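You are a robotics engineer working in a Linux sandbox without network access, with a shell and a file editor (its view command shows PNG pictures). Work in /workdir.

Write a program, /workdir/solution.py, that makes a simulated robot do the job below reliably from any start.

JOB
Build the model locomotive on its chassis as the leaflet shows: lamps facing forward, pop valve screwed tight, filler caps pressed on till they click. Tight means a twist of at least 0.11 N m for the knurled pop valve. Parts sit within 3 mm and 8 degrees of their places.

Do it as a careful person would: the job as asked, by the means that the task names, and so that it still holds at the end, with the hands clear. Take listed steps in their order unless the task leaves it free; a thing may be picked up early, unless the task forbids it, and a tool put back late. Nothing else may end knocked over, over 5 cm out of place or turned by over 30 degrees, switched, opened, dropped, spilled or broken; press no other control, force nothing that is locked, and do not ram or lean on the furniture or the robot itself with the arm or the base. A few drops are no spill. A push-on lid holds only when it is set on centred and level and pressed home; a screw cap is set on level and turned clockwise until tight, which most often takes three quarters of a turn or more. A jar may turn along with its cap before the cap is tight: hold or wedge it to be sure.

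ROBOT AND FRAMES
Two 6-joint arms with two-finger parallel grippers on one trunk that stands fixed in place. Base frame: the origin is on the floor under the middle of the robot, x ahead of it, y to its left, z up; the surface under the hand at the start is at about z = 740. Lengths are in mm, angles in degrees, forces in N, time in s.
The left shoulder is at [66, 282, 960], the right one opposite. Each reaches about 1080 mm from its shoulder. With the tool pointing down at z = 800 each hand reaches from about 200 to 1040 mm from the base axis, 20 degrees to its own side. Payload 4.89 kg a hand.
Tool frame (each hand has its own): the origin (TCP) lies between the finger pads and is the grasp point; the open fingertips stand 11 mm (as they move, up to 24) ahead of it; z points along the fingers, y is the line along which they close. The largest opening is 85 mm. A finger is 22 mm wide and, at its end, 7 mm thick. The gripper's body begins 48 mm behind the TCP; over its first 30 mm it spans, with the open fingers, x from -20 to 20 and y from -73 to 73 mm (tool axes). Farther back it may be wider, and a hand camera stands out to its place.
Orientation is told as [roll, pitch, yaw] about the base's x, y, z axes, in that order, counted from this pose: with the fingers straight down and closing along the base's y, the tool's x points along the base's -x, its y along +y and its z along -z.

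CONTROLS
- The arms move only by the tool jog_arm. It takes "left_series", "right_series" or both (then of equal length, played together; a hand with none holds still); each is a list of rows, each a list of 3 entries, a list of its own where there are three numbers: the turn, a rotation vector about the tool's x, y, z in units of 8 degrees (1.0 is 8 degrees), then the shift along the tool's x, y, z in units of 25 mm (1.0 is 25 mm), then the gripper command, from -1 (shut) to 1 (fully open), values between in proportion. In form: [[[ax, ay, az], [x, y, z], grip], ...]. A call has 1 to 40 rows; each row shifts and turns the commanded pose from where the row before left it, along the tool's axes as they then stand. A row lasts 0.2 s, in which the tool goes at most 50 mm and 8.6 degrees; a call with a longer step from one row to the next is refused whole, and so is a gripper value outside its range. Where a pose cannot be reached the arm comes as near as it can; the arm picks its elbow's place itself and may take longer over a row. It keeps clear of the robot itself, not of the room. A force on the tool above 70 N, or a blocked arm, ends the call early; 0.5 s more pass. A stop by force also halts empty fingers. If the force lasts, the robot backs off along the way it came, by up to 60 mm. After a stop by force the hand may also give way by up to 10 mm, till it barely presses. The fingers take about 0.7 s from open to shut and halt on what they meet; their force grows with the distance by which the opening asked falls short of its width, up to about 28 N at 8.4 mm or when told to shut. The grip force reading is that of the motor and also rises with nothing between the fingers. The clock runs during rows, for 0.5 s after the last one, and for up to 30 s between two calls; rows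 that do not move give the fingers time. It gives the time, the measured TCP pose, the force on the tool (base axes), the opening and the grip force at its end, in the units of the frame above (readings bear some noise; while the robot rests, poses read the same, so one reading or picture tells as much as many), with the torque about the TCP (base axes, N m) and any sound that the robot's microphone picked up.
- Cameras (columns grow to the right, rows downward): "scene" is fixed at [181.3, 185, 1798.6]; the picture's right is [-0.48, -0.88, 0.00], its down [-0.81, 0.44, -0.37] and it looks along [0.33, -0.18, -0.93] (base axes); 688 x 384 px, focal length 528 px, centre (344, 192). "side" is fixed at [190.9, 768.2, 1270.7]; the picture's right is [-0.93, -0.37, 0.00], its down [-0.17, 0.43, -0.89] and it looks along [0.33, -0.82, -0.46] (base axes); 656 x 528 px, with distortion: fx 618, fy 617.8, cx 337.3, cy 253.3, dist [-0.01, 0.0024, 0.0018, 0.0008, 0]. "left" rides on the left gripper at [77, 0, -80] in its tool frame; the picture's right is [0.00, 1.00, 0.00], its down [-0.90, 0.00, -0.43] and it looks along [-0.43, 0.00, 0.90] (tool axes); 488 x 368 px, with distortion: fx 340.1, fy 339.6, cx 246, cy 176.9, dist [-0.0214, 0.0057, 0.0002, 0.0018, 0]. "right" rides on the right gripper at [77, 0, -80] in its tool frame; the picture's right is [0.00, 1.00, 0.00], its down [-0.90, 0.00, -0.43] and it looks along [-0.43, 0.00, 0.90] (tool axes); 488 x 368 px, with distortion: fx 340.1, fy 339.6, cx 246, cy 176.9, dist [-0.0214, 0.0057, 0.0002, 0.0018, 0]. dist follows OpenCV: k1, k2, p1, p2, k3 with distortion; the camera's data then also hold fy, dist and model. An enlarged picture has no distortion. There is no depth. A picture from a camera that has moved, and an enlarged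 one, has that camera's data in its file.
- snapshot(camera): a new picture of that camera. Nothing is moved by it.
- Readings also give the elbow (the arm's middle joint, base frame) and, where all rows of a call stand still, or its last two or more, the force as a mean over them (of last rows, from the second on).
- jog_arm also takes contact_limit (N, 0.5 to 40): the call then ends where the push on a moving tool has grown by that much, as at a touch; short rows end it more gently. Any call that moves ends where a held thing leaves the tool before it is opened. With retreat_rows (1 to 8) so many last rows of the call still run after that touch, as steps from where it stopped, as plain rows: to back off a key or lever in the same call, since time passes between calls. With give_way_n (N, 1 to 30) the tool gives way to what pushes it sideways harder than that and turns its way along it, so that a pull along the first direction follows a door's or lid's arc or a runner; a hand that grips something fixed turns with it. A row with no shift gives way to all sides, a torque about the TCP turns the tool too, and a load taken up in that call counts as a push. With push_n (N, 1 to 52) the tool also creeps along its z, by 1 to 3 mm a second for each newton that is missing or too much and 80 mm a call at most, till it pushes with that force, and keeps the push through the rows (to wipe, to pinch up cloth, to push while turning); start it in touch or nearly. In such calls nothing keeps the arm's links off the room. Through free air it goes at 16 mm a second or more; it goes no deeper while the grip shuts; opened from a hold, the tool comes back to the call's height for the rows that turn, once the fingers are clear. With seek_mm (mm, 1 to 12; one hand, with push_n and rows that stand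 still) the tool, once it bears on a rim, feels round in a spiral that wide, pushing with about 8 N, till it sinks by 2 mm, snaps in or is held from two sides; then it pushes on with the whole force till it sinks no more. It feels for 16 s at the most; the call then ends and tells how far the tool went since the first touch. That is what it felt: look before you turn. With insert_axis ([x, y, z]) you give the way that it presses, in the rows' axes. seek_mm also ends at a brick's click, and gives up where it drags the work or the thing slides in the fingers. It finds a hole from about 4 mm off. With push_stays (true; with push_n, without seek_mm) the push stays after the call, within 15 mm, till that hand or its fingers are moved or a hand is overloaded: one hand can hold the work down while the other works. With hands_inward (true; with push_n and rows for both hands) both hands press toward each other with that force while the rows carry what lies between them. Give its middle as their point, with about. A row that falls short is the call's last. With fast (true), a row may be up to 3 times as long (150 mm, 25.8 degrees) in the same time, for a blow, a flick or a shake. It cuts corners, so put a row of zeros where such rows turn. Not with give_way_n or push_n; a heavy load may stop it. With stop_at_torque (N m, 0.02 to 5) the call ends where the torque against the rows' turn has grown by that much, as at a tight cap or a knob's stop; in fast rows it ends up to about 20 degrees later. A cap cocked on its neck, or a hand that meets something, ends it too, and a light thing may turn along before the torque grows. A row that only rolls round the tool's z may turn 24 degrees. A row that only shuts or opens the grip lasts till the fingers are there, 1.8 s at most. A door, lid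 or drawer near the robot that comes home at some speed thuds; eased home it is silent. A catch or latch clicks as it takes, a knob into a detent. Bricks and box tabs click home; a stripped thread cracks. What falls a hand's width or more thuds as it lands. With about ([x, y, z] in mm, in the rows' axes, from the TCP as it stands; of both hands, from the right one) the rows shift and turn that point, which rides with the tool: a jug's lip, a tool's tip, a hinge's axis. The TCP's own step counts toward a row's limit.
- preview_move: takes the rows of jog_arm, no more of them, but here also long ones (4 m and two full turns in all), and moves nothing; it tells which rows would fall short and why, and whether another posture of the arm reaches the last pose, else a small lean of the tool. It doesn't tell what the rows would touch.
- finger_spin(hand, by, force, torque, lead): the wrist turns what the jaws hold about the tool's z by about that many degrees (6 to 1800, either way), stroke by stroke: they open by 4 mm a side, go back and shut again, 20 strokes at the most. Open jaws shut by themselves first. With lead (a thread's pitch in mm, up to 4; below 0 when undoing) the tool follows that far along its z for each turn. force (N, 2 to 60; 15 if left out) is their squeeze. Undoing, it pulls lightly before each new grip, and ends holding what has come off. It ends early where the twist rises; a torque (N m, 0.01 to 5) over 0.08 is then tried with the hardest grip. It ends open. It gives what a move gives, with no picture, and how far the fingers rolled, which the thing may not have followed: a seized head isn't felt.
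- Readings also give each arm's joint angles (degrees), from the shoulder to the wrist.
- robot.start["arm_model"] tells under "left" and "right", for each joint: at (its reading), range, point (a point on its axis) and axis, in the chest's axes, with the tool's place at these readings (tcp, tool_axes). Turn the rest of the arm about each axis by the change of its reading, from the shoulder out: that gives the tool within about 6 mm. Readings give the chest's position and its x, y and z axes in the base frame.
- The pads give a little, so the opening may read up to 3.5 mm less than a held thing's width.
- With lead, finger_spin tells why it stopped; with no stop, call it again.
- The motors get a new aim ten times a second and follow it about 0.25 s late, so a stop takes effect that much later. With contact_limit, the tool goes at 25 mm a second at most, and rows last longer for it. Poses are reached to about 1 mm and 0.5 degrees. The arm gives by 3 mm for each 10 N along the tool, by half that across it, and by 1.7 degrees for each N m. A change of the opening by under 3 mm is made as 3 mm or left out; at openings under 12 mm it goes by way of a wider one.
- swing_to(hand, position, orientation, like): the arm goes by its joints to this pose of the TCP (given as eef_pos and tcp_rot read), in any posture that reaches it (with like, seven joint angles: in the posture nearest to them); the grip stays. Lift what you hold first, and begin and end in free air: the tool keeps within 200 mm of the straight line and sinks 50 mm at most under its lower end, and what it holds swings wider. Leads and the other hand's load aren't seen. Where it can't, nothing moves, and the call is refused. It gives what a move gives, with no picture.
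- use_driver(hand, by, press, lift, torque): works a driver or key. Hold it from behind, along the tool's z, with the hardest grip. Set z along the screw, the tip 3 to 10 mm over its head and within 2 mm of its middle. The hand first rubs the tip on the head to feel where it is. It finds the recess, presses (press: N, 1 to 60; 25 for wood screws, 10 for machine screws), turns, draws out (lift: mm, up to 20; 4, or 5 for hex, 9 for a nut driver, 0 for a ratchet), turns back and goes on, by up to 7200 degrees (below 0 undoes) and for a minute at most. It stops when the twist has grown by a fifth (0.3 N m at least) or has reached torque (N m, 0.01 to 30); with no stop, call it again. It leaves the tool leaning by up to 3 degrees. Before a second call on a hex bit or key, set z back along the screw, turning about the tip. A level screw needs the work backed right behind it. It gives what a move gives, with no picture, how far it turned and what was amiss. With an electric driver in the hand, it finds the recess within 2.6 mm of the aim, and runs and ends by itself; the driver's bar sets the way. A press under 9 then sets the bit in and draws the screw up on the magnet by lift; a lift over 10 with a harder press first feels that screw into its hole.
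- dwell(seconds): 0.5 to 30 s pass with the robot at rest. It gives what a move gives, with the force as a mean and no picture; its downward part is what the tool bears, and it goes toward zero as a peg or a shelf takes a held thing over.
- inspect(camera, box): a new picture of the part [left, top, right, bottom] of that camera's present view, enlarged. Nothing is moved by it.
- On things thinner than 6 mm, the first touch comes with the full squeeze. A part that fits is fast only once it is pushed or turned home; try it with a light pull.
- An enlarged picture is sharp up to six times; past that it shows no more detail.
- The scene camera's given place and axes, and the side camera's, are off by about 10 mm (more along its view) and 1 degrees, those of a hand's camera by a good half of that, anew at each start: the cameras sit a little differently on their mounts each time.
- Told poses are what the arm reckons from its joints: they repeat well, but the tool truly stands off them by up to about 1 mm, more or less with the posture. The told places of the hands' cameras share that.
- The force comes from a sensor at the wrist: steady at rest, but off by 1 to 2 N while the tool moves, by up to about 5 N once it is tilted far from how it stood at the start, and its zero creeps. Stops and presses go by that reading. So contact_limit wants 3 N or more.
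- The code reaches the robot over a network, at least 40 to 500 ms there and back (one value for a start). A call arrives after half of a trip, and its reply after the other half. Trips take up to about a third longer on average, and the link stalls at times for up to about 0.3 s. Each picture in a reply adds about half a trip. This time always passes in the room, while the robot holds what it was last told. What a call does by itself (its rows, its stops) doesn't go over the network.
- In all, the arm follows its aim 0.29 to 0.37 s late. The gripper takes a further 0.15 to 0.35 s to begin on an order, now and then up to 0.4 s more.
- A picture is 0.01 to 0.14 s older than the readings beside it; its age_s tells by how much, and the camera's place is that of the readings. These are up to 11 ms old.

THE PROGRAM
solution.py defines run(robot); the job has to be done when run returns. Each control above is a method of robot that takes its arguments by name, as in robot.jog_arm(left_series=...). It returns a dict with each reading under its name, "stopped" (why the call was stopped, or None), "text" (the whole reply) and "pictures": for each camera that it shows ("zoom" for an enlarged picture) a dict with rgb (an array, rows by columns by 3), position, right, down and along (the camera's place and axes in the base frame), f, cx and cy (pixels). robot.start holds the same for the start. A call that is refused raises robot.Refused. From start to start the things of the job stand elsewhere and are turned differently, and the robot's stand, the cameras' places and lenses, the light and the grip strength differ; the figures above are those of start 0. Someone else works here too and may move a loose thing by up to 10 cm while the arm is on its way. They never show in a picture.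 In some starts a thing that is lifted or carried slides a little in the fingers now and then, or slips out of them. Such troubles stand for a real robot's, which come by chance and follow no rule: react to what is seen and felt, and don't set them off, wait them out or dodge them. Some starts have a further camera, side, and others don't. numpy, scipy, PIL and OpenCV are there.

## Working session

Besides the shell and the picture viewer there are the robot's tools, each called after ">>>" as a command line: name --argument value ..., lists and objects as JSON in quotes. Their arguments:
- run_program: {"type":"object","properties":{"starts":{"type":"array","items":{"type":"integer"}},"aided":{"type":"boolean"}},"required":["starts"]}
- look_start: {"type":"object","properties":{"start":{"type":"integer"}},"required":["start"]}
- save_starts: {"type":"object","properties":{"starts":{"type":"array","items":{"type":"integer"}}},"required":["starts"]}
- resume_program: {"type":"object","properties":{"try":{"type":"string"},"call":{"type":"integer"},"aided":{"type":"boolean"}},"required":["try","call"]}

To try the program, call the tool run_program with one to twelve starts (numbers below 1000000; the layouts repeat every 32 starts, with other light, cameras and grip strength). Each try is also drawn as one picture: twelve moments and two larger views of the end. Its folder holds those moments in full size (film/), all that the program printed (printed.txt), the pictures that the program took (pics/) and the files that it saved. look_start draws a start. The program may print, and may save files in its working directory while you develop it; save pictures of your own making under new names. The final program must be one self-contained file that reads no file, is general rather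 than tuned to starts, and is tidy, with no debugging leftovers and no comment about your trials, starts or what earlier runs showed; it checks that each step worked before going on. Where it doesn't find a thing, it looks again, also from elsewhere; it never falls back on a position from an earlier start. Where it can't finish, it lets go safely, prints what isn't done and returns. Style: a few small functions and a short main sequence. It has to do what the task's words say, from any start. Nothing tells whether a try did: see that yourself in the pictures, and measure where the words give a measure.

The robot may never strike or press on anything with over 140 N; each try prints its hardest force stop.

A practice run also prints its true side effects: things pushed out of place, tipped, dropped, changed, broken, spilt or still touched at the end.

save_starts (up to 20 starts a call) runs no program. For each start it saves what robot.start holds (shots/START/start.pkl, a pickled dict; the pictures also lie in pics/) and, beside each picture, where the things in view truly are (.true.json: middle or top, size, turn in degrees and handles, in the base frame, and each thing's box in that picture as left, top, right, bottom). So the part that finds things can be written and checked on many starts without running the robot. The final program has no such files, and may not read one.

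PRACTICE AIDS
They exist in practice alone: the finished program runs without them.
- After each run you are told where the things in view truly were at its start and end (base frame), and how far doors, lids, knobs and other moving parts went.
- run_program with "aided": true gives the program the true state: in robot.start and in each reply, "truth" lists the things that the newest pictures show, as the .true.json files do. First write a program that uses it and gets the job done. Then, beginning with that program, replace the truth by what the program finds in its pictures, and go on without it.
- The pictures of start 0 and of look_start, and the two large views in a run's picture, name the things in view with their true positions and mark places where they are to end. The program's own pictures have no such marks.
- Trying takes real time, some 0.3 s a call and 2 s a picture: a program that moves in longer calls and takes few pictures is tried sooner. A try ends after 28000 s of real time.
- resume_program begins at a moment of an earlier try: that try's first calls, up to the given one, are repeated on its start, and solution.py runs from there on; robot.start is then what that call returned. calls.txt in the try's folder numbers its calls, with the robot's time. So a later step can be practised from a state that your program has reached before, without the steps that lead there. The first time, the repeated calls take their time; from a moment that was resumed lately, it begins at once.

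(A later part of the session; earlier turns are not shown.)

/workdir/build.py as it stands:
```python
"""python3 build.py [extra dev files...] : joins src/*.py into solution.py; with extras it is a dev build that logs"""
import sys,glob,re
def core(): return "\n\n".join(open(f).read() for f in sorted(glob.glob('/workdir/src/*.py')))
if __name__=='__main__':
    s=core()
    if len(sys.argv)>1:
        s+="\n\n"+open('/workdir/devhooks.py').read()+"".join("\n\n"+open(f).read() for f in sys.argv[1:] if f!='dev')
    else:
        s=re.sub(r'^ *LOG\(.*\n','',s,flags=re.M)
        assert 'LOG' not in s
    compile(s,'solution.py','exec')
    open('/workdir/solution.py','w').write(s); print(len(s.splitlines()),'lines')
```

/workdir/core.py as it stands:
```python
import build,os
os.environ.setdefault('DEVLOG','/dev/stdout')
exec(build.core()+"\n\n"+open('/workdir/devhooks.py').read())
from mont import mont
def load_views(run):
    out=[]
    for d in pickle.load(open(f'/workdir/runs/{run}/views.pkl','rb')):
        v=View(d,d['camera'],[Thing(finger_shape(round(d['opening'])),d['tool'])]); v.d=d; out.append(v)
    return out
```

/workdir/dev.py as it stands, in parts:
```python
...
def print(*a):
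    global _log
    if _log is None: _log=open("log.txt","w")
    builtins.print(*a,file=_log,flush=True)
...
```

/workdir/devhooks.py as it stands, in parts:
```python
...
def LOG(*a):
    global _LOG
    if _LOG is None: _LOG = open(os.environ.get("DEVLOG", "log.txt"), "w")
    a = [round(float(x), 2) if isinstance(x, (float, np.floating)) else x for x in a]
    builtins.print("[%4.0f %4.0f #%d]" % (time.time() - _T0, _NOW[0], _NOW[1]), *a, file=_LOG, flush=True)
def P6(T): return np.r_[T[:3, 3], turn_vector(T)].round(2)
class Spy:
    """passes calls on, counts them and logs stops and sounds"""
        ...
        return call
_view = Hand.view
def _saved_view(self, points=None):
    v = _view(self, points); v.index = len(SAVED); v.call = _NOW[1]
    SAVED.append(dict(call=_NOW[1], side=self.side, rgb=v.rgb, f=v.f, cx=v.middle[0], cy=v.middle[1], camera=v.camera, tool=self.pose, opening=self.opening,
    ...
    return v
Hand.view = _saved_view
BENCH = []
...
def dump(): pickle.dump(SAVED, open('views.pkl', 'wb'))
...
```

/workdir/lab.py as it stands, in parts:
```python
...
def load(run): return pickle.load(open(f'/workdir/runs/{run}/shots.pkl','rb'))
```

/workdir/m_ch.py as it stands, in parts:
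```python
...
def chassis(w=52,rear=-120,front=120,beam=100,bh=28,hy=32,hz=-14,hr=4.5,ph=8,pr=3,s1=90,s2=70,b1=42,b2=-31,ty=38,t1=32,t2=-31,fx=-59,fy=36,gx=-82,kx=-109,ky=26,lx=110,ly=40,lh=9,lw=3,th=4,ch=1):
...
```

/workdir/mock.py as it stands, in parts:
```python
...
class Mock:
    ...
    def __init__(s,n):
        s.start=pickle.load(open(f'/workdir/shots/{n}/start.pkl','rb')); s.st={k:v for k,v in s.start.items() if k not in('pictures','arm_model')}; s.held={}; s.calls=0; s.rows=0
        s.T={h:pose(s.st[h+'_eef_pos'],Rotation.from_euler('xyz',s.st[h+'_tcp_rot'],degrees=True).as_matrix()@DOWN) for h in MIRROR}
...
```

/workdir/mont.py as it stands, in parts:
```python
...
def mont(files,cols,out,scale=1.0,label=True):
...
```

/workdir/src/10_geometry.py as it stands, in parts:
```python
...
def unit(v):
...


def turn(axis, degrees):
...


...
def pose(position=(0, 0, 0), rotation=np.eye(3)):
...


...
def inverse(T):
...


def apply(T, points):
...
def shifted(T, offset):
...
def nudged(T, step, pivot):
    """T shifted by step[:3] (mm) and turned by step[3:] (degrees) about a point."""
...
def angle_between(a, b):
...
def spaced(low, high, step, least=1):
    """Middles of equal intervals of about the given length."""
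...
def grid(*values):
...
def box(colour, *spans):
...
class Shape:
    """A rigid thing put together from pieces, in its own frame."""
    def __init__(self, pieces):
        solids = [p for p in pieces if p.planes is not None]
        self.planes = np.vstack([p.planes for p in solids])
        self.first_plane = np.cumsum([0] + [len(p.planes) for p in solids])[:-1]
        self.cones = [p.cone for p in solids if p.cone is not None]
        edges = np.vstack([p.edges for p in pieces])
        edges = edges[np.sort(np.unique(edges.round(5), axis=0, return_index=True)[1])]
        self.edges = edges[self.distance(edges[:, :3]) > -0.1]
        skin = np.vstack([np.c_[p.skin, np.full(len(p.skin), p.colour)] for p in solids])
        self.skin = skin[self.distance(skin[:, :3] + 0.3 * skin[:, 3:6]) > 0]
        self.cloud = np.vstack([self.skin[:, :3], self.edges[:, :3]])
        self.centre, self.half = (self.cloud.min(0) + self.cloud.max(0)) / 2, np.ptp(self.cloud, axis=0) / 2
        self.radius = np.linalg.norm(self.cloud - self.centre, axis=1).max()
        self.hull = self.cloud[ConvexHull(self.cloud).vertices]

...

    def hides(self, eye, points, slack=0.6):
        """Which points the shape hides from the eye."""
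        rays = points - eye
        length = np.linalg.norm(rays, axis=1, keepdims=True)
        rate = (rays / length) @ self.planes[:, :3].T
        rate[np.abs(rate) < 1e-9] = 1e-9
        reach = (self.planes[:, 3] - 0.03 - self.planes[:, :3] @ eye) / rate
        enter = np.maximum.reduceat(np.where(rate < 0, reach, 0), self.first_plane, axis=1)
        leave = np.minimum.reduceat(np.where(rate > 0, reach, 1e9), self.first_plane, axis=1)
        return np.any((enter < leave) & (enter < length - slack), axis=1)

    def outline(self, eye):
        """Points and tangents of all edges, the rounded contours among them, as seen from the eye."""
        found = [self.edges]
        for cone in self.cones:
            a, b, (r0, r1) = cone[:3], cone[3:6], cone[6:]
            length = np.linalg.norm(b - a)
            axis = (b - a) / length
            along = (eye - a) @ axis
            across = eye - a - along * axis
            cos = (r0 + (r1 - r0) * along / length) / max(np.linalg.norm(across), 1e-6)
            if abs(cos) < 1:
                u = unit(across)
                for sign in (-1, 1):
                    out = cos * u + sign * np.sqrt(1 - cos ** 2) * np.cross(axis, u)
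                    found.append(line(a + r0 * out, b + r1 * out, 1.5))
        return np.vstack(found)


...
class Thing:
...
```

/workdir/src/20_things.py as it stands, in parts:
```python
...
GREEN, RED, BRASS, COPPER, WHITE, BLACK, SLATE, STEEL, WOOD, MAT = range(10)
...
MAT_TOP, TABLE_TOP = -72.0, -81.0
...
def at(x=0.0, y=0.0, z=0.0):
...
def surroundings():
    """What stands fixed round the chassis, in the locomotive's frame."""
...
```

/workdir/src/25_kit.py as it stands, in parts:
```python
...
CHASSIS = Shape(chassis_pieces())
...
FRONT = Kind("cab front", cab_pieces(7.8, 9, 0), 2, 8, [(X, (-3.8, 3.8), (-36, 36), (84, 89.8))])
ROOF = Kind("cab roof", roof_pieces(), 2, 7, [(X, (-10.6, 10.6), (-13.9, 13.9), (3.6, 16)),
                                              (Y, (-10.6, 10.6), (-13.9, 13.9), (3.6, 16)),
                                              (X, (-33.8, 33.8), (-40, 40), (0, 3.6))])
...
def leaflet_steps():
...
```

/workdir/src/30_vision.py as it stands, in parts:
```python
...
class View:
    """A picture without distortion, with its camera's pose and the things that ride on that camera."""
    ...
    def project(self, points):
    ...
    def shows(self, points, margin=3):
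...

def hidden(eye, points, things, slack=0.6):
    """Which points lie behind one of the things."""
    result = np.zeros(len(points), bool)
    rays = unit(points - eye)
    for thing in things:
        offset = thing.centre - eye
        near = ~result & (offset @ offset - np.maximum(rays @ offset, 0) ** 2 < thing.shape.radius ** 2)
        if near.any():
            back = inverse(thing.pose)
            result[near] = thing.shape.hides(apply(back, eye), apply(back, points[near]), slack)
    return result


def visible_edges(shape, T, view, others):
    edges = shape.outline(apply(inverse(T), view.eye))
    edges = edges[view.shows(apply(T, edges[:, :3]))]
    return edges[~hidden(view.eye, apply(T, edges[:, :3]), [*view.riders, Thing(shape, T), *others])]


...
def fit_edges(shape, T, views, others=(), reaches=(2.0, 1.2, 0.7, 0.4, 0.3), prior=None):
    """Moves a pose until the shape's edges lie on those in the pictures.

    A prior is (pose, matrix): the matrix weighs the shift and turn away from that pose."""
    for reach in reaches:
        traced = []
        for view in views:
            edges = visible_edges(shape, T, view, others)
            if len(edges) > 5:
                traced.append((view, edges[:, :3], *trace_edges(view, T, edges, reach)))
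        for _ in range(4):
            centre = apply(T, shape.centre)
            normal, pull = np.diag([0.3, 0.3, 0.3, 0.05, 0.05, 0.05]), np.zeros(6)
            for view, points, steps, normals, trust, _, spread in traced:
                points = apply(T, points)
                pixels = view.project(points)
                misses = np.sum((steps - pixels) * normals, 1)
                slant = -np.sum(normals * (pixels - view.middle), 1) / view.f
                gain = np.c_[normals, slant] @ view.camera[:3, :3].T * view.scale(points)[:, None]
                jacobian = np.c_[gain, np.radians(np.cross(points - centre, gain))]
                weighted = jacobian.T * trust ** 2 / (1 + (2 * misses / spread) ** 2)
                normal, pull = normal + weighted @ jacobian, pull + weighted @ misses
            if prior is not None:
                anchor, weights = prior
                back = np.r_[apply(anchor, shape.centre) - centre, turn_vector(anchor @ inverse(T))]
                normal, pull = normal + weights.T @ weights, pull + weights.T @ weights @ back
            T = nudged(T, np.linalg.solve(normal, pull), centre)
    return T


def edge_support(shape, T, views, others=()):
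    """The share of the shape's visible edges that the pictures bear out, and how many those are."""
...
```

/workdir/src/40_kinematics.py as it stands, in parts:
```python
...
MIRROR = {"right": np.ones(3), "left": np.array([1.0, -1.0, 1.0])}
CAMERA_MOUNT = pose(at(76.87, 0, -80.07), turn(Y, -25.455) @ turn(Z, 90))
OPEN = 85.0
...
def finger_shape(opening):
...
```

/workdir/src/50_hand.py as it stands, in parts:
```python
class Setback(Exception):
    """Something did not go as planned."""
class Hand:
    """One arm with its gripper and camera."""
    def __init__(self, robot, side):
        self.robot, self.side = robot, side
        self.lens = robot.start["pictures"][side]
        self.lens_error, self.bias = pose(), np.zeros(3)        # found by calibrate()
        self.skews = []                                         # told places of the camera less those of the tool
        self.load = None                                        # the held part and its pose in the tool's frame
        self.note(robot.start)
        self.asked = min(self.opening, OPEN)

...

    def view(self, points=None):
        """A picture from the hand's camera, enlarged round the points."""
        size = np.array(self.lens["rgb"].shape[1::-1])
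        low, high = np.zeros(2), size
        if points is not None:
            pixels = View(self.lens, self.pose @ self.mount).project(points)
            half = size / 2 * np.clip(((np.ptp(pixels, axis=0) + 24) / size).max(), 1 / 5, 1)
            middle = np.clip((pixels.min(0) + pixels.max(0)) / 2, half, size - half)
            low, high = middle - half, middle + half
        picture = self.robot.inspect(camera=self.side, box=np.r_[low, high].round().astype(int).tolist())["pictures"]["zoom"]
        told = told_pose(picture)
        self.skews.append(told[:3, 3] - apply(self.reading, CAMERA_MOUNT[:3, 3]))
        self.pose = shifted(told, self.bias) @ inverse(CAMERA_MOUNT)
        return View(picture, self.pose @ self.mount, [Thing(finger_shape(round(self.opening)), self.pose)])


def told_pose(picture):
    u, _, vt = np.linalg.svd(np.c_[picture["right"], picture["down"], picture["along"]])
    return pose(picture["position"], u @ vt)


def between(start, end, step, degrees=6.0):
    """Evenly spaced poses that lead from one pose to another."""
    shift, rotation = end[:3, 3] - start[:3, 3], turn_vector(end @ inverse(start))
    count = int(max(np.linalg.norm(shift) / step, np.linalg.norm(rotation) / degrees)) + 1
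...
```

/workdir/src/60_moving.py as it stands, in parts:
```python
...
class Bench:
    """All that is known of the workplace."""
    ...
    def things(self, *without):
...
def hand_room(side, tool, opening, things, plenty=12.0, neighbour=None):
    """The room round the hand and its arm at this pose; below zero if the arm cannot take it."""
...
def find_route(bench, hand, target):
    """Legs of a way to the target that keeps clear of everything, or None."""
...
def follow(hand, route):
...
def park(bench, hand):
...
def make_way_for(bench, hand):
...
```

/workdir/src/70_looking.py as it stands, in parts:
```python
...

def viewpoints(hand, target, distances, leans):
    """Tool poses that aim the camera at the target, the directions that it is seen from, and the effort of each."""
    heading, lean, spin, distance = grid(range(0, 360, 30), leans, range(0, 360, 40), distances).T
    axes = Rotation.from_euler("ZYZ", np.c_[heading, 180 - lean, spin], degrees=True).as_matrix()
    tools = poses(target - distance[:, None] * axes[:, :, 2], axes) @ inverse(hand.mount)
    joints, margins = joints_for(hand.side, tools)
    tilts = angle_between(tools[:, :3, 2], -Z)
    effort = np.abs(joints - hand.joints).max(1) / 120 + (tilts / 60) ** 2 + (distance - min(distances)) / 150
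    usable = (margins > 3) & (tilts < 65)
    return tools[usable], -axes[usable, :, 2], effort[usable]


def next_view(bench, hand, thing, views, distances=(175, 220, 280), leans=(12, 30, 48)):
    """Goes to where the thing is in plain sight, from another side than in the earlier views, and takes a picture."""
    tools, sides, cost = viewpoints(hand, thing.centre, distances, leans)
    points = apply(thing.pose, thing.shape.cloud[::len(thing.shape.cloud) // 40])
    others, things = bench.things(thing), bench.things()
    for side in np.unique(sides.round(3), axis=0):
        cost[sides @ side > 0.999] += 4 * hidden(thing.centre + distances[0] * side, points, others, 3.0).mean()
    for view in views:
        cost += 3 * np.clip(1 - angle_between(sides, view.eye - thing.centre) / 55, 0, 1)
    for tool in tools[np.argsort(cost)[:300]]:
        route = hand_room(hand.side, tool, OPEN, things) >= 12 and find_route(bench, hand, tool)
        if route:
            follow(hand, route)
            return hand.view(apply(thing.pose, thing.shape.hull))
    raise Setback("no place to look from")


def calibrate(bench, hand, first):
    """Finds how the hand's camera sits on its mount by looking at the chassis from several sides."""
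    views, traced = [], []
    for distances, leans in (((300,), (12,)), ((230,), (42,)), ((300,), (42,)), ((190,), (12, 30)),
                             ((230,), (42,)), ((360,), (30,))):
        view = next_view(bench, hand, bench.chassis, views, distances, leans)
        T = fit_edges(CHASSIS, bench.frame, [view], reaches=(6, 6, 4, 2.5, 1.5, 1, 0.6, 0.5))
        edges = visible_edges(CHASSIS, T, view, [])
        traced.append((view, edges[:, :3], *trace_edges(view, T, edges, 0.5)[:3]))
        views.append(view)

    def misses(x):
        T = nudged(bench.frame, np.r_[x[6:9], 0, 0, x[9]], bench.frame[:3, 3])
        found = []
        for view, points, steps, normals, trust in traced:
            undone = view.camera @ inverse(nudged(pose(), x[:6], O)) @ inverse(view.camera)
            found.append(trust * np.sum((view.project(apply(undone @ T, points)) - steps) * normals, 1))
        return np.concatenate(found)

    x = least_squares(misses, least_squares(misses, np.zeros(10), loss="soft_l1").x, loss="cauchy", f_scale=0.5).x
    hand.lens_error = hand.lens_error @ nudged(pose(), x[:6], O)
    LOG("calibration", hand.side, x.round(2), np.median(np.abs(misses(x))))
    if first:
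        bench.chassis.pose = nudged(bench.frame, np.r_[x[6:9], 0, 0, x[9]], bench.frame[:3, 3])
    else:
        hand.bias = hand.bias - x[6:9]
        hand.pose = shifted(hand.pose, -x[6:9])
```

View /workdir/v/a.png

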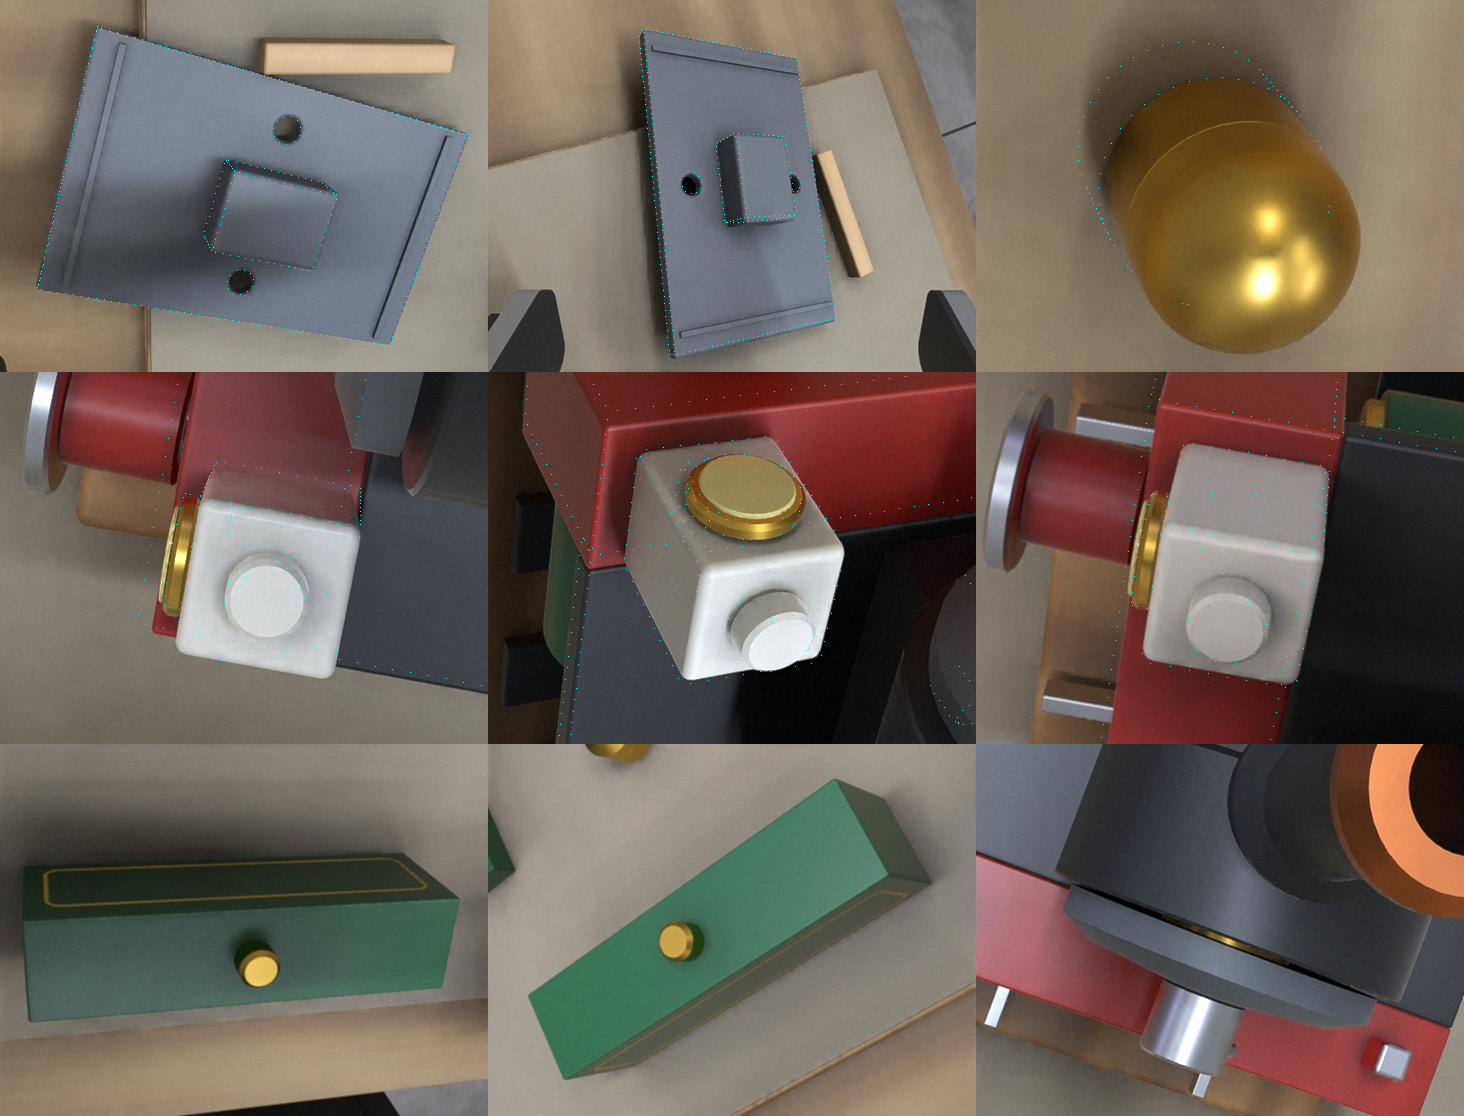

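```bash
cd /workdir; export OMP_NUM_THREADS=1 OPENBLAS_NUM_THREADS=1; cat > t9.py <<'E'
from core import *
V=load_views('013_start14')
K={k.name:k for k in [s.kind for s in leaflet_steps()]}
for ids in [(17,18),(24,25),(45,46),(52,53),(88,89),(95,96),(102,103),(109,110),(118,119),(125,126),(136,137),(147,148)]:
    vs=[V[i] for i in ids]; F=vs[0].d['frame']; others=[Thing(K[n],T) for n,T in vs[0].d['known']]
    T=fit_edges(CHASSIS,F,vs,others,reaches=(2,1.5,1,.6,.4),prior=(F,np.diag([.3,.3,30,100,100,3])))
    print(ids,vs[0].d['side'],P6(inverse(F)@T),np.round(edge_support(CHASSIS,T,vs,others),2))
E
python3 t9.py; cat runs/013_start14/printed.txt | head; ls runs/013_start14 runs/013_start14/film; python3 -c "
import json;d=json.load(open('/workdir/shots/14/pics/000_scene.true.json'));print(str(d)[:700])"
```

```text
(17, 18) right [-0.52 -0.67  0.05 -0.    0.   -0.19] [  0.72 378.  ]
(24, 25) left [ 0.26  0.23 -0.    0.   -0.    0.05] [  0.74 112.  ]
(45, 46) left [-0.5   0.12  0.   -0.    0.    0.01] [  0.85 116.  ]
(52, 53) right [ 0.02  0.19  0.   -0.    0.    0.09] [  0.88 209.  ]
(88, 89) right [ 0.29  0.58  0.   -0.   -0.    0.14] [  0.85 190.  ]
(95, 96) right [-0.12 -0.49  0.01 -0.    0.   -0.01] [ 0.76 70.  ]
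(102, 103) left [-0.04 -0.2   0.   -0.    0.   -0.19] [  0.72 204.  ]
(109, 110) left [-0.2   0.89  0.01 -0.    0.    0.3 ] [  0.75 179.  ]
(118, 119) right [-0.41  1.06  0.01  0.    0.   -0.06] [  0.83 225.  ]
(125, 126) right [-1.19  1.15  0.08 -0.   -0.01 -0.24] [  0.73 189.  ]
(136, 137) right [-2.37  1.09  0.01 -0.   -0.   -0.42] [  0.85 127.  ]
(147, 148) left [-1.09  0.47  0.11 -0.01 -0.02 -0.06] [  0.86 142.  ]
runs/013_start14:
calls.txt
film
film.png
log.txt
now.pkl
pics
printed.txt
solution.py
views.pkl

runs/013_start14/film:
00_0s.png
01_45s.png
02_102s.png
03_157s.png
04_225s.png
05_358s.png
06_517s.png
07_809s.png
08_950s.png
09_1111s.png
10_1373s.png
11_1564s.png
{'time_s': 0.0, 'things': [{'name': 'side tank', 'centre': [313.0, 276.0, 767.0], 'size': [96.0, 24.0, 36.0], 'yaw': -67.0, 'tilt': 0, 'foot_top_z': [749.0, 785.0], 'box': [170, 254, 222, 285]}, {'name': 'side tank', 'centre': [327.0, 127.0, 767.0], 'size': [96.0, 24.0, 36.0], 'yaw': -90.0, 'tilt': 0, 'foot_top_z': [749.0, 785.0], 'box': [245, 255, 294, 270]}, {'name': 'green boiler', 'centre': [561.0, 256.0, 785.0], 'size': [110.0, 48.0, 72.0], 'yaw': 35.0, 'tilt': 0, 'foot_top_z': [749.0, 821.0], 'box': [190, 125, 237, 179]}, {'name': 'black smokebox', 'centre': [302.0, 24.0, 786.0], 'size': [40.0, 54.0, 74.0], 'yaw': -78.0, 'tilt': 0, 'foot_top_z': [749.0, 823.0], 'box': [307, 258, 332, 2
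```

```bash
cd /workdir
python3 - <<'E'
s=open('src/10_geometry.py').read()
old=s[s.index("    def hides(self"):s.index("    def outline(self")]
new='''    def depths(self, eye, rays):
        """How far each ray runs from the eye before it enters each of the solids."""
        rate = rays @ self.planes[:, :3].T
        rate[np.abs(rate) < 1e-9] = 1e-9
        reach = (self.planes[:, 3] - 0.03 - self.planes[:, :3] @ eye) / rate
        enter = np.maximum.reduceat(np.where(rate < 0, reach, 0), self.first_plane, axis=1)
        leave = np.minimum.reduceat(np.where(rate > 0, reach, 1e9), self.first_plane, axis=1)
        return np.where(enter < leave, enter, np.inf)

'''
s=s.replace(old,new)
s=s.replace('''        self.cones = [p.cone''','''        self.colours = np.array([p.colour for p in solids])
        self.cones = [p.cone''')
s+='''
    def hits(self, eye, rays):
        """The depth at which each ray meets the thing, and the colour there."""
        depths, colours = np.full(len(rays), np.inf), np.zeros(len(rays), int)
        offset = self.centre - eye
        near = offset @ offset - np.maximum(rays @ offset, 0) ** 2 < self.shape.radius ** 2
        if near.any():
            each = self.shape.depths(apply(inverse(self.pose), eye), rays[near] @ self.pose[:3, :3])
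            depths[near], colours[near] = each.min(1), self.shape.colours[each.argmin(1)]
        return depths, colours
'''
open('src/10_geometry.py','w').write(s)
s=open('src/30_vision.py').read()
old=s[s.index("def hidden("):s.index("def visible_edges")]
new='''def hidden(eye, points, things, slack=0.6):
    """Which points lie behind one of the things."""
    result = np.zeros(len(points), bool)
    rays, lengths = unit(points - eye), np.linalg.norm(points - eye, axis=1)
    for thing in things:
        result |= thing.hits(eye, rays)[0] < lengths - slack
    return result


'''
s=s.replace(old,new)
open('src/30_vision.py','w').write(s)
s=open('src/20_things.py').read()
s=s.replace("(-10.6, 10.6), (-13.9, 13.9), (3.6, 16))\n","(-10.8, 10.8), (-14.8, 14.8), (3.6, 15.9))\n")
open('src/20_things.py','w').write(s)
s=open('src/25_kit.py').read()
s=s.replace("(-10.6, 10.6), (-13.9, 13.9)","(-10.8, 10.8), (-14.8, 14.8)")
open('src/25_kit.py','w').write(s)
E
export OMP_NUM_THREADS=1 OPENBLAS_NUM_THREADS=1; cat > truth.py <<'E'
import json
def true_frame(n):
    o={0:(580,-80),6:(580,-80),10:(580,-80),3:(430,-80),4:(580,-30),8:(580,-30),5:(630,-80),9:(630,-80),11:(680,20),13:(680,70),14:(480,-30),15:(630,-30)}
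    return pose([*o[n],821],turn(Z,-90)) if n in o else pose([785,35,821],turn(Z,-45))
def true_things(n):
    out={}
    for c in('scene','left','right','side'):
        f=f'/workdir/shots/{n}/pics/000_{c}.true.json'
        if os.path.exists(f):
            for t in json.load(open(f))['things']: out[t['name'],tuple(t['centre'])]=t
    return list(out.values())
E
cat > t9.py <<'E'
from core import *
exec(open('truth.py').read())
print(sorted({t['name'] for n in range(16) for t in true_things(n)}))
for n in (0,1): print([(t['name'],t['size']) for t in true_things(n)][8:])
A=surroundings(); R=[]
for n in range(16):
    st=pickle.load(open(f'shots/{n}/start.pkl','rb')); p=st['pictures']['scene']; v=View(p,told_pose(p)); F=true_frame(n)
    L=np.log(v.rgb.astype(np.float32)+10); row=[]
    for spans in [((-90,80),(-30,30),0),((108,116),(-30,30),0),((-340,340),(-170,-80),-72),((-540,-400),(-200,300),-81),((400,560),(-200,300),-81)]:
        pts=apply(F,grid(spaced(*spans[0],4),spaced(*spans[1],4),[spans[2]])); pts=pts[v.shows(pts)]; px=v.project(pts).round().astype(int); row.append(np.median(L[px[:,1],px[:,0]],0))
    row=np.array(row); print(n,round(v.f),'mat',np.exp(row[2]).round(),(row[[0,3,4]]-row[2]).round(2).tolist().__repr__().replace('999','')[:0],*(row[[0,3,4]]-row[2]).round(2))
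E
python3 t9.py
```

```text
['black smokebox', 'brass dome', 'cab front', 'cab roof', 'coal bunker', 'copper capped chimney', 'front buffer', 'green boiler', 'red gas tank', 'side tank', 'smokebox door', 'tank filler cap', 'white head lamp']
[('cab front', [16.0, 98.0, 97.0]), ('coal bunker', [22.0, 98.0, 97.0]), ('cab roof', [68.0, 106.0, 16.0]), ('front buffer', [34.0, 22.0, 22.0]), ('white head lamp', [18.0, 16.0, 24.0]), ('front buffer', [34.0, 22.0, 22.0]), ('white head lamp', [18.0, 16.0, 24.0]), ('tank filler cap', [16.0, 16.0, 13.0])]
[('cab front', [16.0, 98.0, 97.0]), ('coal bunker', [22.0, 98.0, 97.0]), ('cab roof', [68.0, 106.0, 16.0]), ('front buffer', [34.0, 22.0, 22.0]), ('white head lamp', [18.0, 16.0, 24.0]), ('front buffer', [34.0, 22.0, 22.0]), ('white head lamp', [18.0, 16.0, 24.0]), ('tank filler cap', [16.0, 16.0, 13.0])]
0 528 mat [94. 88. 78.]  [-0.83 -0.74 -0.57] [-0.05 -0.15 -0.25] [ 0.05 -0.01 -0.07]
1 399 mat [148. 144. 138.]  [-0.67 -0.6  -0.45] [-0.15 -0.24 -0.36] [ 0.08 -0.04 -0.17]
2 463 mat [141. 131. 121.]  [-0.7  -0.6  -0.44] [-0.1  -0.2  -0.33] [ 0.11  0.02 -0.1 ]
3 460 mat [149. 135. 122.]  [-0.69 -0.6  -0.45] [-0.05 -0.13 -0.24] [ 0.05 -0.01 -0.14]
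4 528 mat [140. 138. 138.]  [-0.51 -0.43 -0.29] [-0.06 -0.15 -0.27] [ 0.11  0.04 -0.05]
5 528 mat [133. 121. 112.]  [-0.6  -0.51 -0.35] [-0.04 -0.1  -0.18] [ 0.08  0.02 -0.1 ]
6 528 mat [151. 151. 147.]  [-0.67 -0.57 -0.42] [-0.11 -0.21 -0.33] [-0.05 -0.1  -0.11]
7 436 mat [159. 149. 139.]  [-0.63 -0.55 -0.4 ] [-0.1  -0.21 -0.3 ] [ 0.11  0.   -0.14]
8 371 mat [155. 152. 148.]  [-0.65 -0.57 -0.42] [-0.09 -0.16 -0.17] [-0.03 -0.15 -0.28]
9 514 mat [169. 160. 151.]  [-0.66 -0.59 -0.44] [-0.15 -0.21 -0.32] [ 0.01 -0.11 -0.26]
10 512 mat [158. 155. 149.]  [-0.35 -0.27 -0.1 ] [-0.06 -0.17 -0.28] [ 0.08 -0.01 -0.11]
11 528 mat [140. 137. 129.]  [-0.61 -0.53 -0.37] [-0.01 -0.12 -0.23] [-0.07 -0.09 -0.1 ]
12 349 mat [143. 138. 130.]  [-0.69 -0.61 -0.45] [-0.09 -0.17 -0.26] [ 0.08 -0.01 -0.14]
13 512 mat [152. 141. 131.]  [-0.75 -0.66 -0.49] [-0.02 -0.1  -0.2 ] [-0.01 -0.1  -0.23]
14 528 mat [127. 150. 158.]  [-0.6  -0.5  -0.35] [-0.09 -0.21 -0.34] [ 0.05 -0.06 -0.2 ]
15 484 mat [139. 130. 123.]  [-0.37 -0.28 -0.12] [ 0.04 -0.06 -0.17] [0.15 0.12 0.02]
```

```bash
cd /workdir; python3 - <<'E'
s=open('src/50_hand.py').read()
old=s[s.index("    def view(self"):s.index("def told_pose")]
new='''    def view(self, points=None):
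        """A picture from the hand's camera, enlarged round the points."""
        size = np.array(self.lens["rgb"].shape[1::-1])
        if points is None:
            return self.view_of(0 * size, size)
        pixels = View(self.lens, self.pose @ self.mount).project(points)
        half = size / 2 * np.clip(((np.ptp(pixels, axis=0) + 24) / size).max(), 1 / 5, 1)
        middle = np.clip((pixels.min(0) + pixels.max(0)) / 2, half, size - half)
        return self.view_of(middle - half, middle + half)

    def quarters(self):
        half = np.array(self.lens["rgb"].shape[1::-1]) / 2
        return [self.view_of(corner, corner + half) for corner in half * grid((0, 1), (0, 1))]

    def view_of(self, low, high):
        picture = self.robot.inspect(camera=self.side, box=np.r_[low, high].round().astype(int).tolist())["pictures"]["zoom"]
        told = told_pose(picture)
        self.skews.append(told[:3, 3] - apply(self.reading, CAMERA_MOUNT[:3, 3]))
        self.pose = shifted(told, self.bias) @ inverse(CAMERA_MOUNT)
        picture = {**picture, "f": picture["f"] * self.zoom_error}
        return View(picture, self.pose @ self.mount, [Thing(finger_shape(round(self.opening)), self.pose)])


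'''
s=s.replace(old,new)
s=s.replace("        self.lens_error, self.bias = pose(), np.zeros(3)        # found by calibrate()","        self.lens_error, self.zoom_error, self.bias = pose(), 1.0, O      # found by calibrate()")
open('src/50_hand.py','w').write(s)

s=open('src/70_looking.py').read()
old=s[s.index("def next_view"):s.index("def calibrate")]
new='''def aim(bench, hand, thing, views, distances, leans):
    """Goes to where the thing is in plain sight, from another side than in the earlier views."""
    tools, sides, cost = viewpoints(hand, thing.centre, distances, leans)
    points = apply(thing.pose, thing.shape.cloud[::len(thing.shape.cloud) // 40])
    others, things = bench.things(thing), bench.things()
    for side in np.unique(sides.round(3), axis=0):
        cost[sides @ side > 0.999] += 4 * hidden(thing.centre + distances[0] * side, points, others, 3.0).mean()
    for view in views:
        cost += 3 * np.clip(1 - angle_between(sides, view.eye - thing.centre) / 55, 0, 1)
    for tool in tools[np.argsort(cost)[:300]]:
        route = hand_room(hand.side, tool, OPEN, things) >= 12 and find_route(bench, hand, tool)
        if route:
            return follow(hand, route)
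    raise Setback("no place to look from")


def next_view(bench, hand, thing, views, distances=(175, 220, 280), leans=(12, 30, 48)):
    aim(bench, hand, thing, views, distances, leans)
    return hand.view(apply(thing.pose, thing.shape.hull))


def sweep(bench, hand):
    """Pictures of the hand's half of the table."""
    views, sign = [], MIRROR[hand.side][1]
    for x, y in ((130, -120), (130, 60), (370, 110), (370, -120)):
        patch = Thing(PATCH, bench.frame @ pose(at(sign * x, y, MAT_TOP + 5)))
        aim(bench, hand, patch, [], (380, 440, 520), (8, 22, 36))
        views += hand.quarters()
    return views


'''
s=s.replace(old,new)
s=s.replace("def viewpoints(","PATCH = Shape(box(MAT, (-60, 60), (-50, 50), (0, 2)))\n\n\ndef viewpoints(")
s=s.replace('''            found.append(trust * np.sum((view.project(apply(undone @ T, points)) - steps) * normals, 1))
        return np.concatenate(found)
''','''            pixels = view.middle + (view.project(apply(undone @ T, points)) - view.middle) * (1 + x[10] / 100)
            found.append(trust * np.sum((pixels - steps) * normals, 1))
        return np.concatenate(found)
''')
s=s.replace("np.zeros(10), loss","np.zeros(11), loss")
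s=s.replace('''    hand.lens_error = hand.lens_error @ nudged(pose(), x[:6], O)
''','''    hand.lens_error, hand.zoom_error = hand.lens_error @ nudged(pose(), x[:6], O), hand.zoom_error * (1 + x[10] / 100)
''')
open('src/70_looking.py','w').write(s)

s=open('devhooks.py').read()
s=s.replace('''_view = Hand.view
def _saved_view(self, points=None):
    v = _view(self, points)''','''_view = Hand.view_of
def _saved_view(self, *a):
    v = _view(self, *a)''').replace("Hand.view = _saved_view","Hand.view_of = _saved_view")
open('devhooks.py','w').write(s)
E
cat > exp3.py <<'E'
def run(robot):
    try:
        robot=Spy(robot); bench=Bench(robot)
        tr=robot.start['truth']; tr=tr['things'] if isinstance(tr,dict) else tr
        t=[t for t in tr if t['name']=='cab front'][0]; T=pose(t['centre'],turn(Z,t['yaw']))@pose([222,47,24]); bench.chassis.pose=T; LOG('seed',P6(T))
        views=[]
        for i,h in enumerate(bench.hands):
            make_way_for(bench,h); calibrate(bench,h,i==0); LOG('frame',P6(bench.frame)); views+=sweep(bench,h)
        park(bench,h); p=robot.snapshot(camera='scene')['pictures']['scene']; pickle.dump(p,open('scene.pkl','wb'))
    except Exception: LOG(traceback.format_exc())
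    dump()
E
python3 build.py exp3.py
```

```text
1203 lines
```

>>> run_program --starts '[0,1,3]' --aided true

```text
start 0: the program ran to its end; ended at 127 s after 91 calls; force stops 0; side effects: none; picture: runs/014_start0/film.png
truly, at the start (base frame, mm): side tank middle [558.0, 347.0, 758.0], turned 45.0 degrees; side tank middle [379.0, 60.0, 765.0], turned 110.0 degrees; green boiler middle [656.0, 249.0, 785.0], turned -83.0 degrees; black smokebox middle [630.0, -283.0, 786.0], turned -90.0 degrees; smokebox door middle [416.0, -85.0, 768.0], turned -74.0 degrees; copper capped chimney middle [642.0, -351.0, 772.0], turned 22.0 degrees; brass dome middle [571.0, -464.0, 755.0], turned 88.0 degrees; red gas tank middle [352.0, -155.0, 751.0], turned -88.0 degrees; cab front middle [533.0, 142.0, 797.0], turned -90.0 degrees; coal bunker middle [533.0, 227.0, 797.0], turned -90.0 degrees; cab roof middle [425.0, -472.0, 753.0], turned 78.0 degrees; front buffer middle [406.0, -35.0, 756.0], turned -40.0 degrees; white head lamp middle [624.0, 125.0, 761.0], turned 171.0 degrees; front buffer middle [465.0, -161.0, 757.0], turned -5.0 degrees; white head lamp middle [660.0, -96.0, 761.0], turned 59.0 degrees; tank filler cap middle [501.0, 60.0, 755.0], turned -154.0 degrees
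truly, at the end (base frame, mm): side tank middle [558.0, 347.0, 758.0], turned 45.0 degrees; side tank middle [379.0, 60.0, 765.0], turned 110.0 degrees; green boiler middle [656.0, 249.0, 785.0], turned -83.0 degrees; black smokebox middle [630.0, -283.0, 786.0], turned -90.0 degrees; smokebox door middle [416.0, -85.0, 768.0], turned -74.0 degrees; copper capped chimney middle [642.0, -351.0, 772.0], turned 22.0 degrees; brass dome middle [571.0, -464.0, 755.0], turned 88.0 degrees; red gas tank middle [352.0, -155.0, 751.0], turned -88.0 degrees; cab front middle [533.0, 142.0, 797.0], turned -90.0 degrees; coal bunker middle [533.0, 227.0, 797.0], turned -90.0 degrees; cab roof middle [425.0, -472.0, 753.0], turned 78.0 degrees; front buffer middle [406.0, -35.0, 756.0], turned -40.0 degrees; white head lamp middle [624.0, 125.0, 761.0], turned 171.0 degrees; front buffer middle [465.0, -161.0, 757.0], turned -5.0 degrees; tank filler cap middle [501.0, 60.0, 755.0], turned -154.0 degrees; tank filler cap middle [485.0, -53.0, 755.0], turned -90.0 degrees

start 1: the program ran to its end; ended at 122 s after 91 calls; force stops 0; side effects: none; picture: runs/014_start1/film.png
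truly, at the start (base frame, mm): side tank middle [453.0, 140.0, 767.0], turned 57.0 degrees; side tank middle [535.0, 31.0, 767.0], turned 147.0 degrees; green boiler middle [538.0, 344.0, 776.0], turned -160.0 degrees; black smokebox middle [944.0, -90.0, 786.0], turned -124.0 degrees; smokebox door middle [849.0, -206.0, 768.0], turned 168.0 degrees; copper capped chimney middle [1026.0, -104.0, 772.0], turned -89.0 degrees; brass dome middle [1053.0, -152.0, 764.0], turned 128.0 degrees; red gas tank middle [766.0, -163.0, 771.0], turned 31.0 degrees; cab front middle [595.0, 159.0, 797.0], turned -45.0 degrees; coal bunker middle [535.0, 219.0, 797.0], turned -45.0 degrees; cab roof middle [945.0, -317.0, 759.0], turned 115.0 degrees; front buffer middle [792.0, -129.0, 757.0], turned -37.0 degrees; white head lamp middle [441.0, 75.0, 749.0], turned -94.0 degrees; front buffer middle [653.0, -146.0, 747.0], turned -1.0 degrees; white head lamp middle [616.0, 8.0, 761.0], turned 128.0 degrees; tank filler cap middle [660.0, 26.0, 755.0], turned -45.0 degrees
truly, at the end (base frame, mm): side tank middle [453.0, 140.0, 767.0], turned 57.0 degrees; side tank middle [535.0, 31.0, 767.0], turned 147.0 degrees; green boiler middle [538.0, 344.0, 776.0], turned -160.0 degrees; black smokebox middle [944.0, -90.0, 786.0], turned -124.0 degrees; smokebox door middle [849.0, -206.0, 768.0], turned 168.0 degrees; copper capped chimney middle [1026.0, -104.0, 772.0], turned -89.0 degrees; brass dome middle [1053.0, -152.0, 764.0], turned 128.0 degrees; red gas tank middle [766.0, -163.0, 771.0], turned 31.0 degrees; cab front middle [595.0, 159.0, 797.0], turned -45.0 degrees; coal bunker middle [535.0, 219.0, 797.0], turned -45.0 degrees; cab roof middle [945.0, -317.0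, 759.0], turned 115.0 degrees; front buffer middle [792.0, -129.0, 757.0], turned -37.0 degrees; white head lamp middle [441.0, 75.0, 749.0], turned -94.0 degrees; front buffer middle [653.0, -146.0, 747.0], turned -1.0 degrees; white head lamp middle [616.0, 8.0, 761.0], turned 128.0 degrees; tank filler cap middle [660.0, 26.0, 755.0], turned -45.0 degrees

start 3: the program ran to its end; ended at 92 s after 91 calls; force stops 0; side effects: none; picture: runs/014_start3/film.png
truly, at the start (base frame, mm): side tank middle [256.0, 240.0, 767.0], turned -127.0 degrees; side tank middle [290.0, 96.0, 767.0], turned 92.0 degrees; green boiler middle [513.0, 242.0, 785.0], turned 41.0 degrees; black smokebox middle [274.0, -206.0, 786.0], turned -16.0 degrees; smokebox door middle [394.0, -260.0, 768.0], turned -113.0 degrees; copper capped chimney middle [504.0, -474.0, 763.0], turned -79.0 degrees; brass dome middle [458.0, -348.0, 764.0], turned -17.0 degrees; red gas tank middle [251.0, -136.0, 771.0], turned 106.0 degrees; cab front middle [383.0, 142.0, 797.0], turned -90.0 degrees; coal bunker middle [383.0, 227.0, 797.0], turned -90.0 degrees; cab roof middle [270.0, -441.0, 758.0], turned 72.0 degrees; front buffer middle [307.0, -297.0, 757.0], turned 161.0 degrees; white head lamp middle [473.0, 106.0, 761.0], turned 78.0 degrees; front buffer middle [291.0, -24.0, 756.0], turned -79.0 degrees; white head lamp middle [522.0, -4.0, 761.0], turned 105.0 degrees; tank filler cap middle [381.0, 95.0, 755.0], turned -26.0 degrees
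truly, at the end (base frame, mm): side tank middle [256.0, 240.0, 767.0], turned -127.0 degrees; side tank middle [290.0, 96.0, 767.0], turned 92.0 degrees; green boiler middle [513.0, 242.0, 785.0], turned 41.0 degrees; black smokebox middle [274.0, -206.0, 786.0], turned -16.0 degrees; smokebox door middle [394.0, -260.0, 768.0], turned -113.0 degrees; copper capped chimney middle [504.0, -474.0, 763.0], turned -79.0 degrees; brass dome middle [458.0, -348.0, 764.0], turned -17.0 degrees; red gas tank middle [251.0, -136.0, 771.0], turned 106.0 degrees; cab front middle [383.0, 142.0, 797.0], turned -90.0 degrees; coal bunker middle [383.0, 227.0, 797.0], turned -90.0 degrees; cab roof middle [270.0, -441.0, 758.0], turned 72.0 degrees; front buffer middle [307.0, -297.0, 757.0], turned 161.0 degrees; white head lamp middle [473.0, 106.0, 761.0], turned 78.0 degrees; front buffer middle [291.0, -24.0, 756.0], turned -79.0 degrees; white head lamp middle [522.0, -4.0, 761.0], turned 105.0 degrees; tank filler cap middle [381.0, 95.0, 755.0], turned -26.0 degrees
```

```bash
cd /workdir; for r in 014_start0 014_start1 014_start3; do ./L $r; done; export OMP_NUM_THREADS=1 OPENBLAS_NUM_THREADS=1; cat > t9.py <<'E'
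from core import *
V=load_views('014_start1'); print(len(V),V[10].rgb.shape)
ids=[i for i in range(len(V)) if 6<=i<22 or i>=28]
ims=[np.vstack([np.hstack([V[i].rgb,V[i+2].rgb]),np.hstack([V[i+1].rgb,V[i+3].rgb])]) for i in ids[::4]]
mont(ims,4,'v/a.png',0.42)
print(sorted({t['name'] for v in V if v.d['truth'] for t in (v.d['truth'])}))
E
python3 t9.py
```

```text
0#0 seed [580. -80. 821. 0. 0. -90.]
14#20 calibration right [-2.44 -0.44 -5.34 -0.51 -0.19 0.09 -1.01 1.72 0.37 -0.18 -0.07] 0.39
14#20 frame [578.99 -78.28 821.37 -0. -0. -90.18]
41#64 calibration left [3.39 -1.49 5.78 -0.37 0.2 0.18 0.17 -1.72 -0.53 -0.01 0.14] 0.37
41#64 frame [578.99 -78.28 821.37 -0. -0. -90.18]
0#0 seed [785.21 35.26 821. 0. 0. -45. ]
14#20 calibration right [-3.86 1.18 -0.29 -0.41 -0.52 0.18 0.76 -0.42 0.4 0.11 -0.23] 0.39
14#20 frame [785.97 34.83 821.4 0. 0. -44.89]
40#64 calibration left [-3.39 3.07 7.83 -0.51 0.12 -0.54 -0.83 1.3 -0.75 0.1 -0.39] 0.32
40#64 frame [785.97 34.83 821.4 0. 0. -44.89]
0#0 seed [430. -80. 821. 0. 0. -90.]
13#20 calibration right [-0.32 -3.68 -2.59 0.07 0.01 0.45 1.26 -1.24 0.59 0.34 -0.12] 0.46
13#20 frame [431.26 -81.24 821.59 0. 0. -89.66]
35#64 calibration left [6.17 -0.77 9.06 0.3 0.48 0.63 0. 1.56 -1.03 -0.63 0.16] 0.45
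35#64 frame [431.26 -81.24 821.59 0. 0. -89.66]
44 (372, 488, 3)
['black smokebox', 'brass dome', 'cab front', 'cab roof', 'coal bunker', 'copper capped chimney', 'front buffer', 'green boiler', 'red gas tank', 'side tank', 'smokebox door', 'tank filler cap', 'white head lamp']
```

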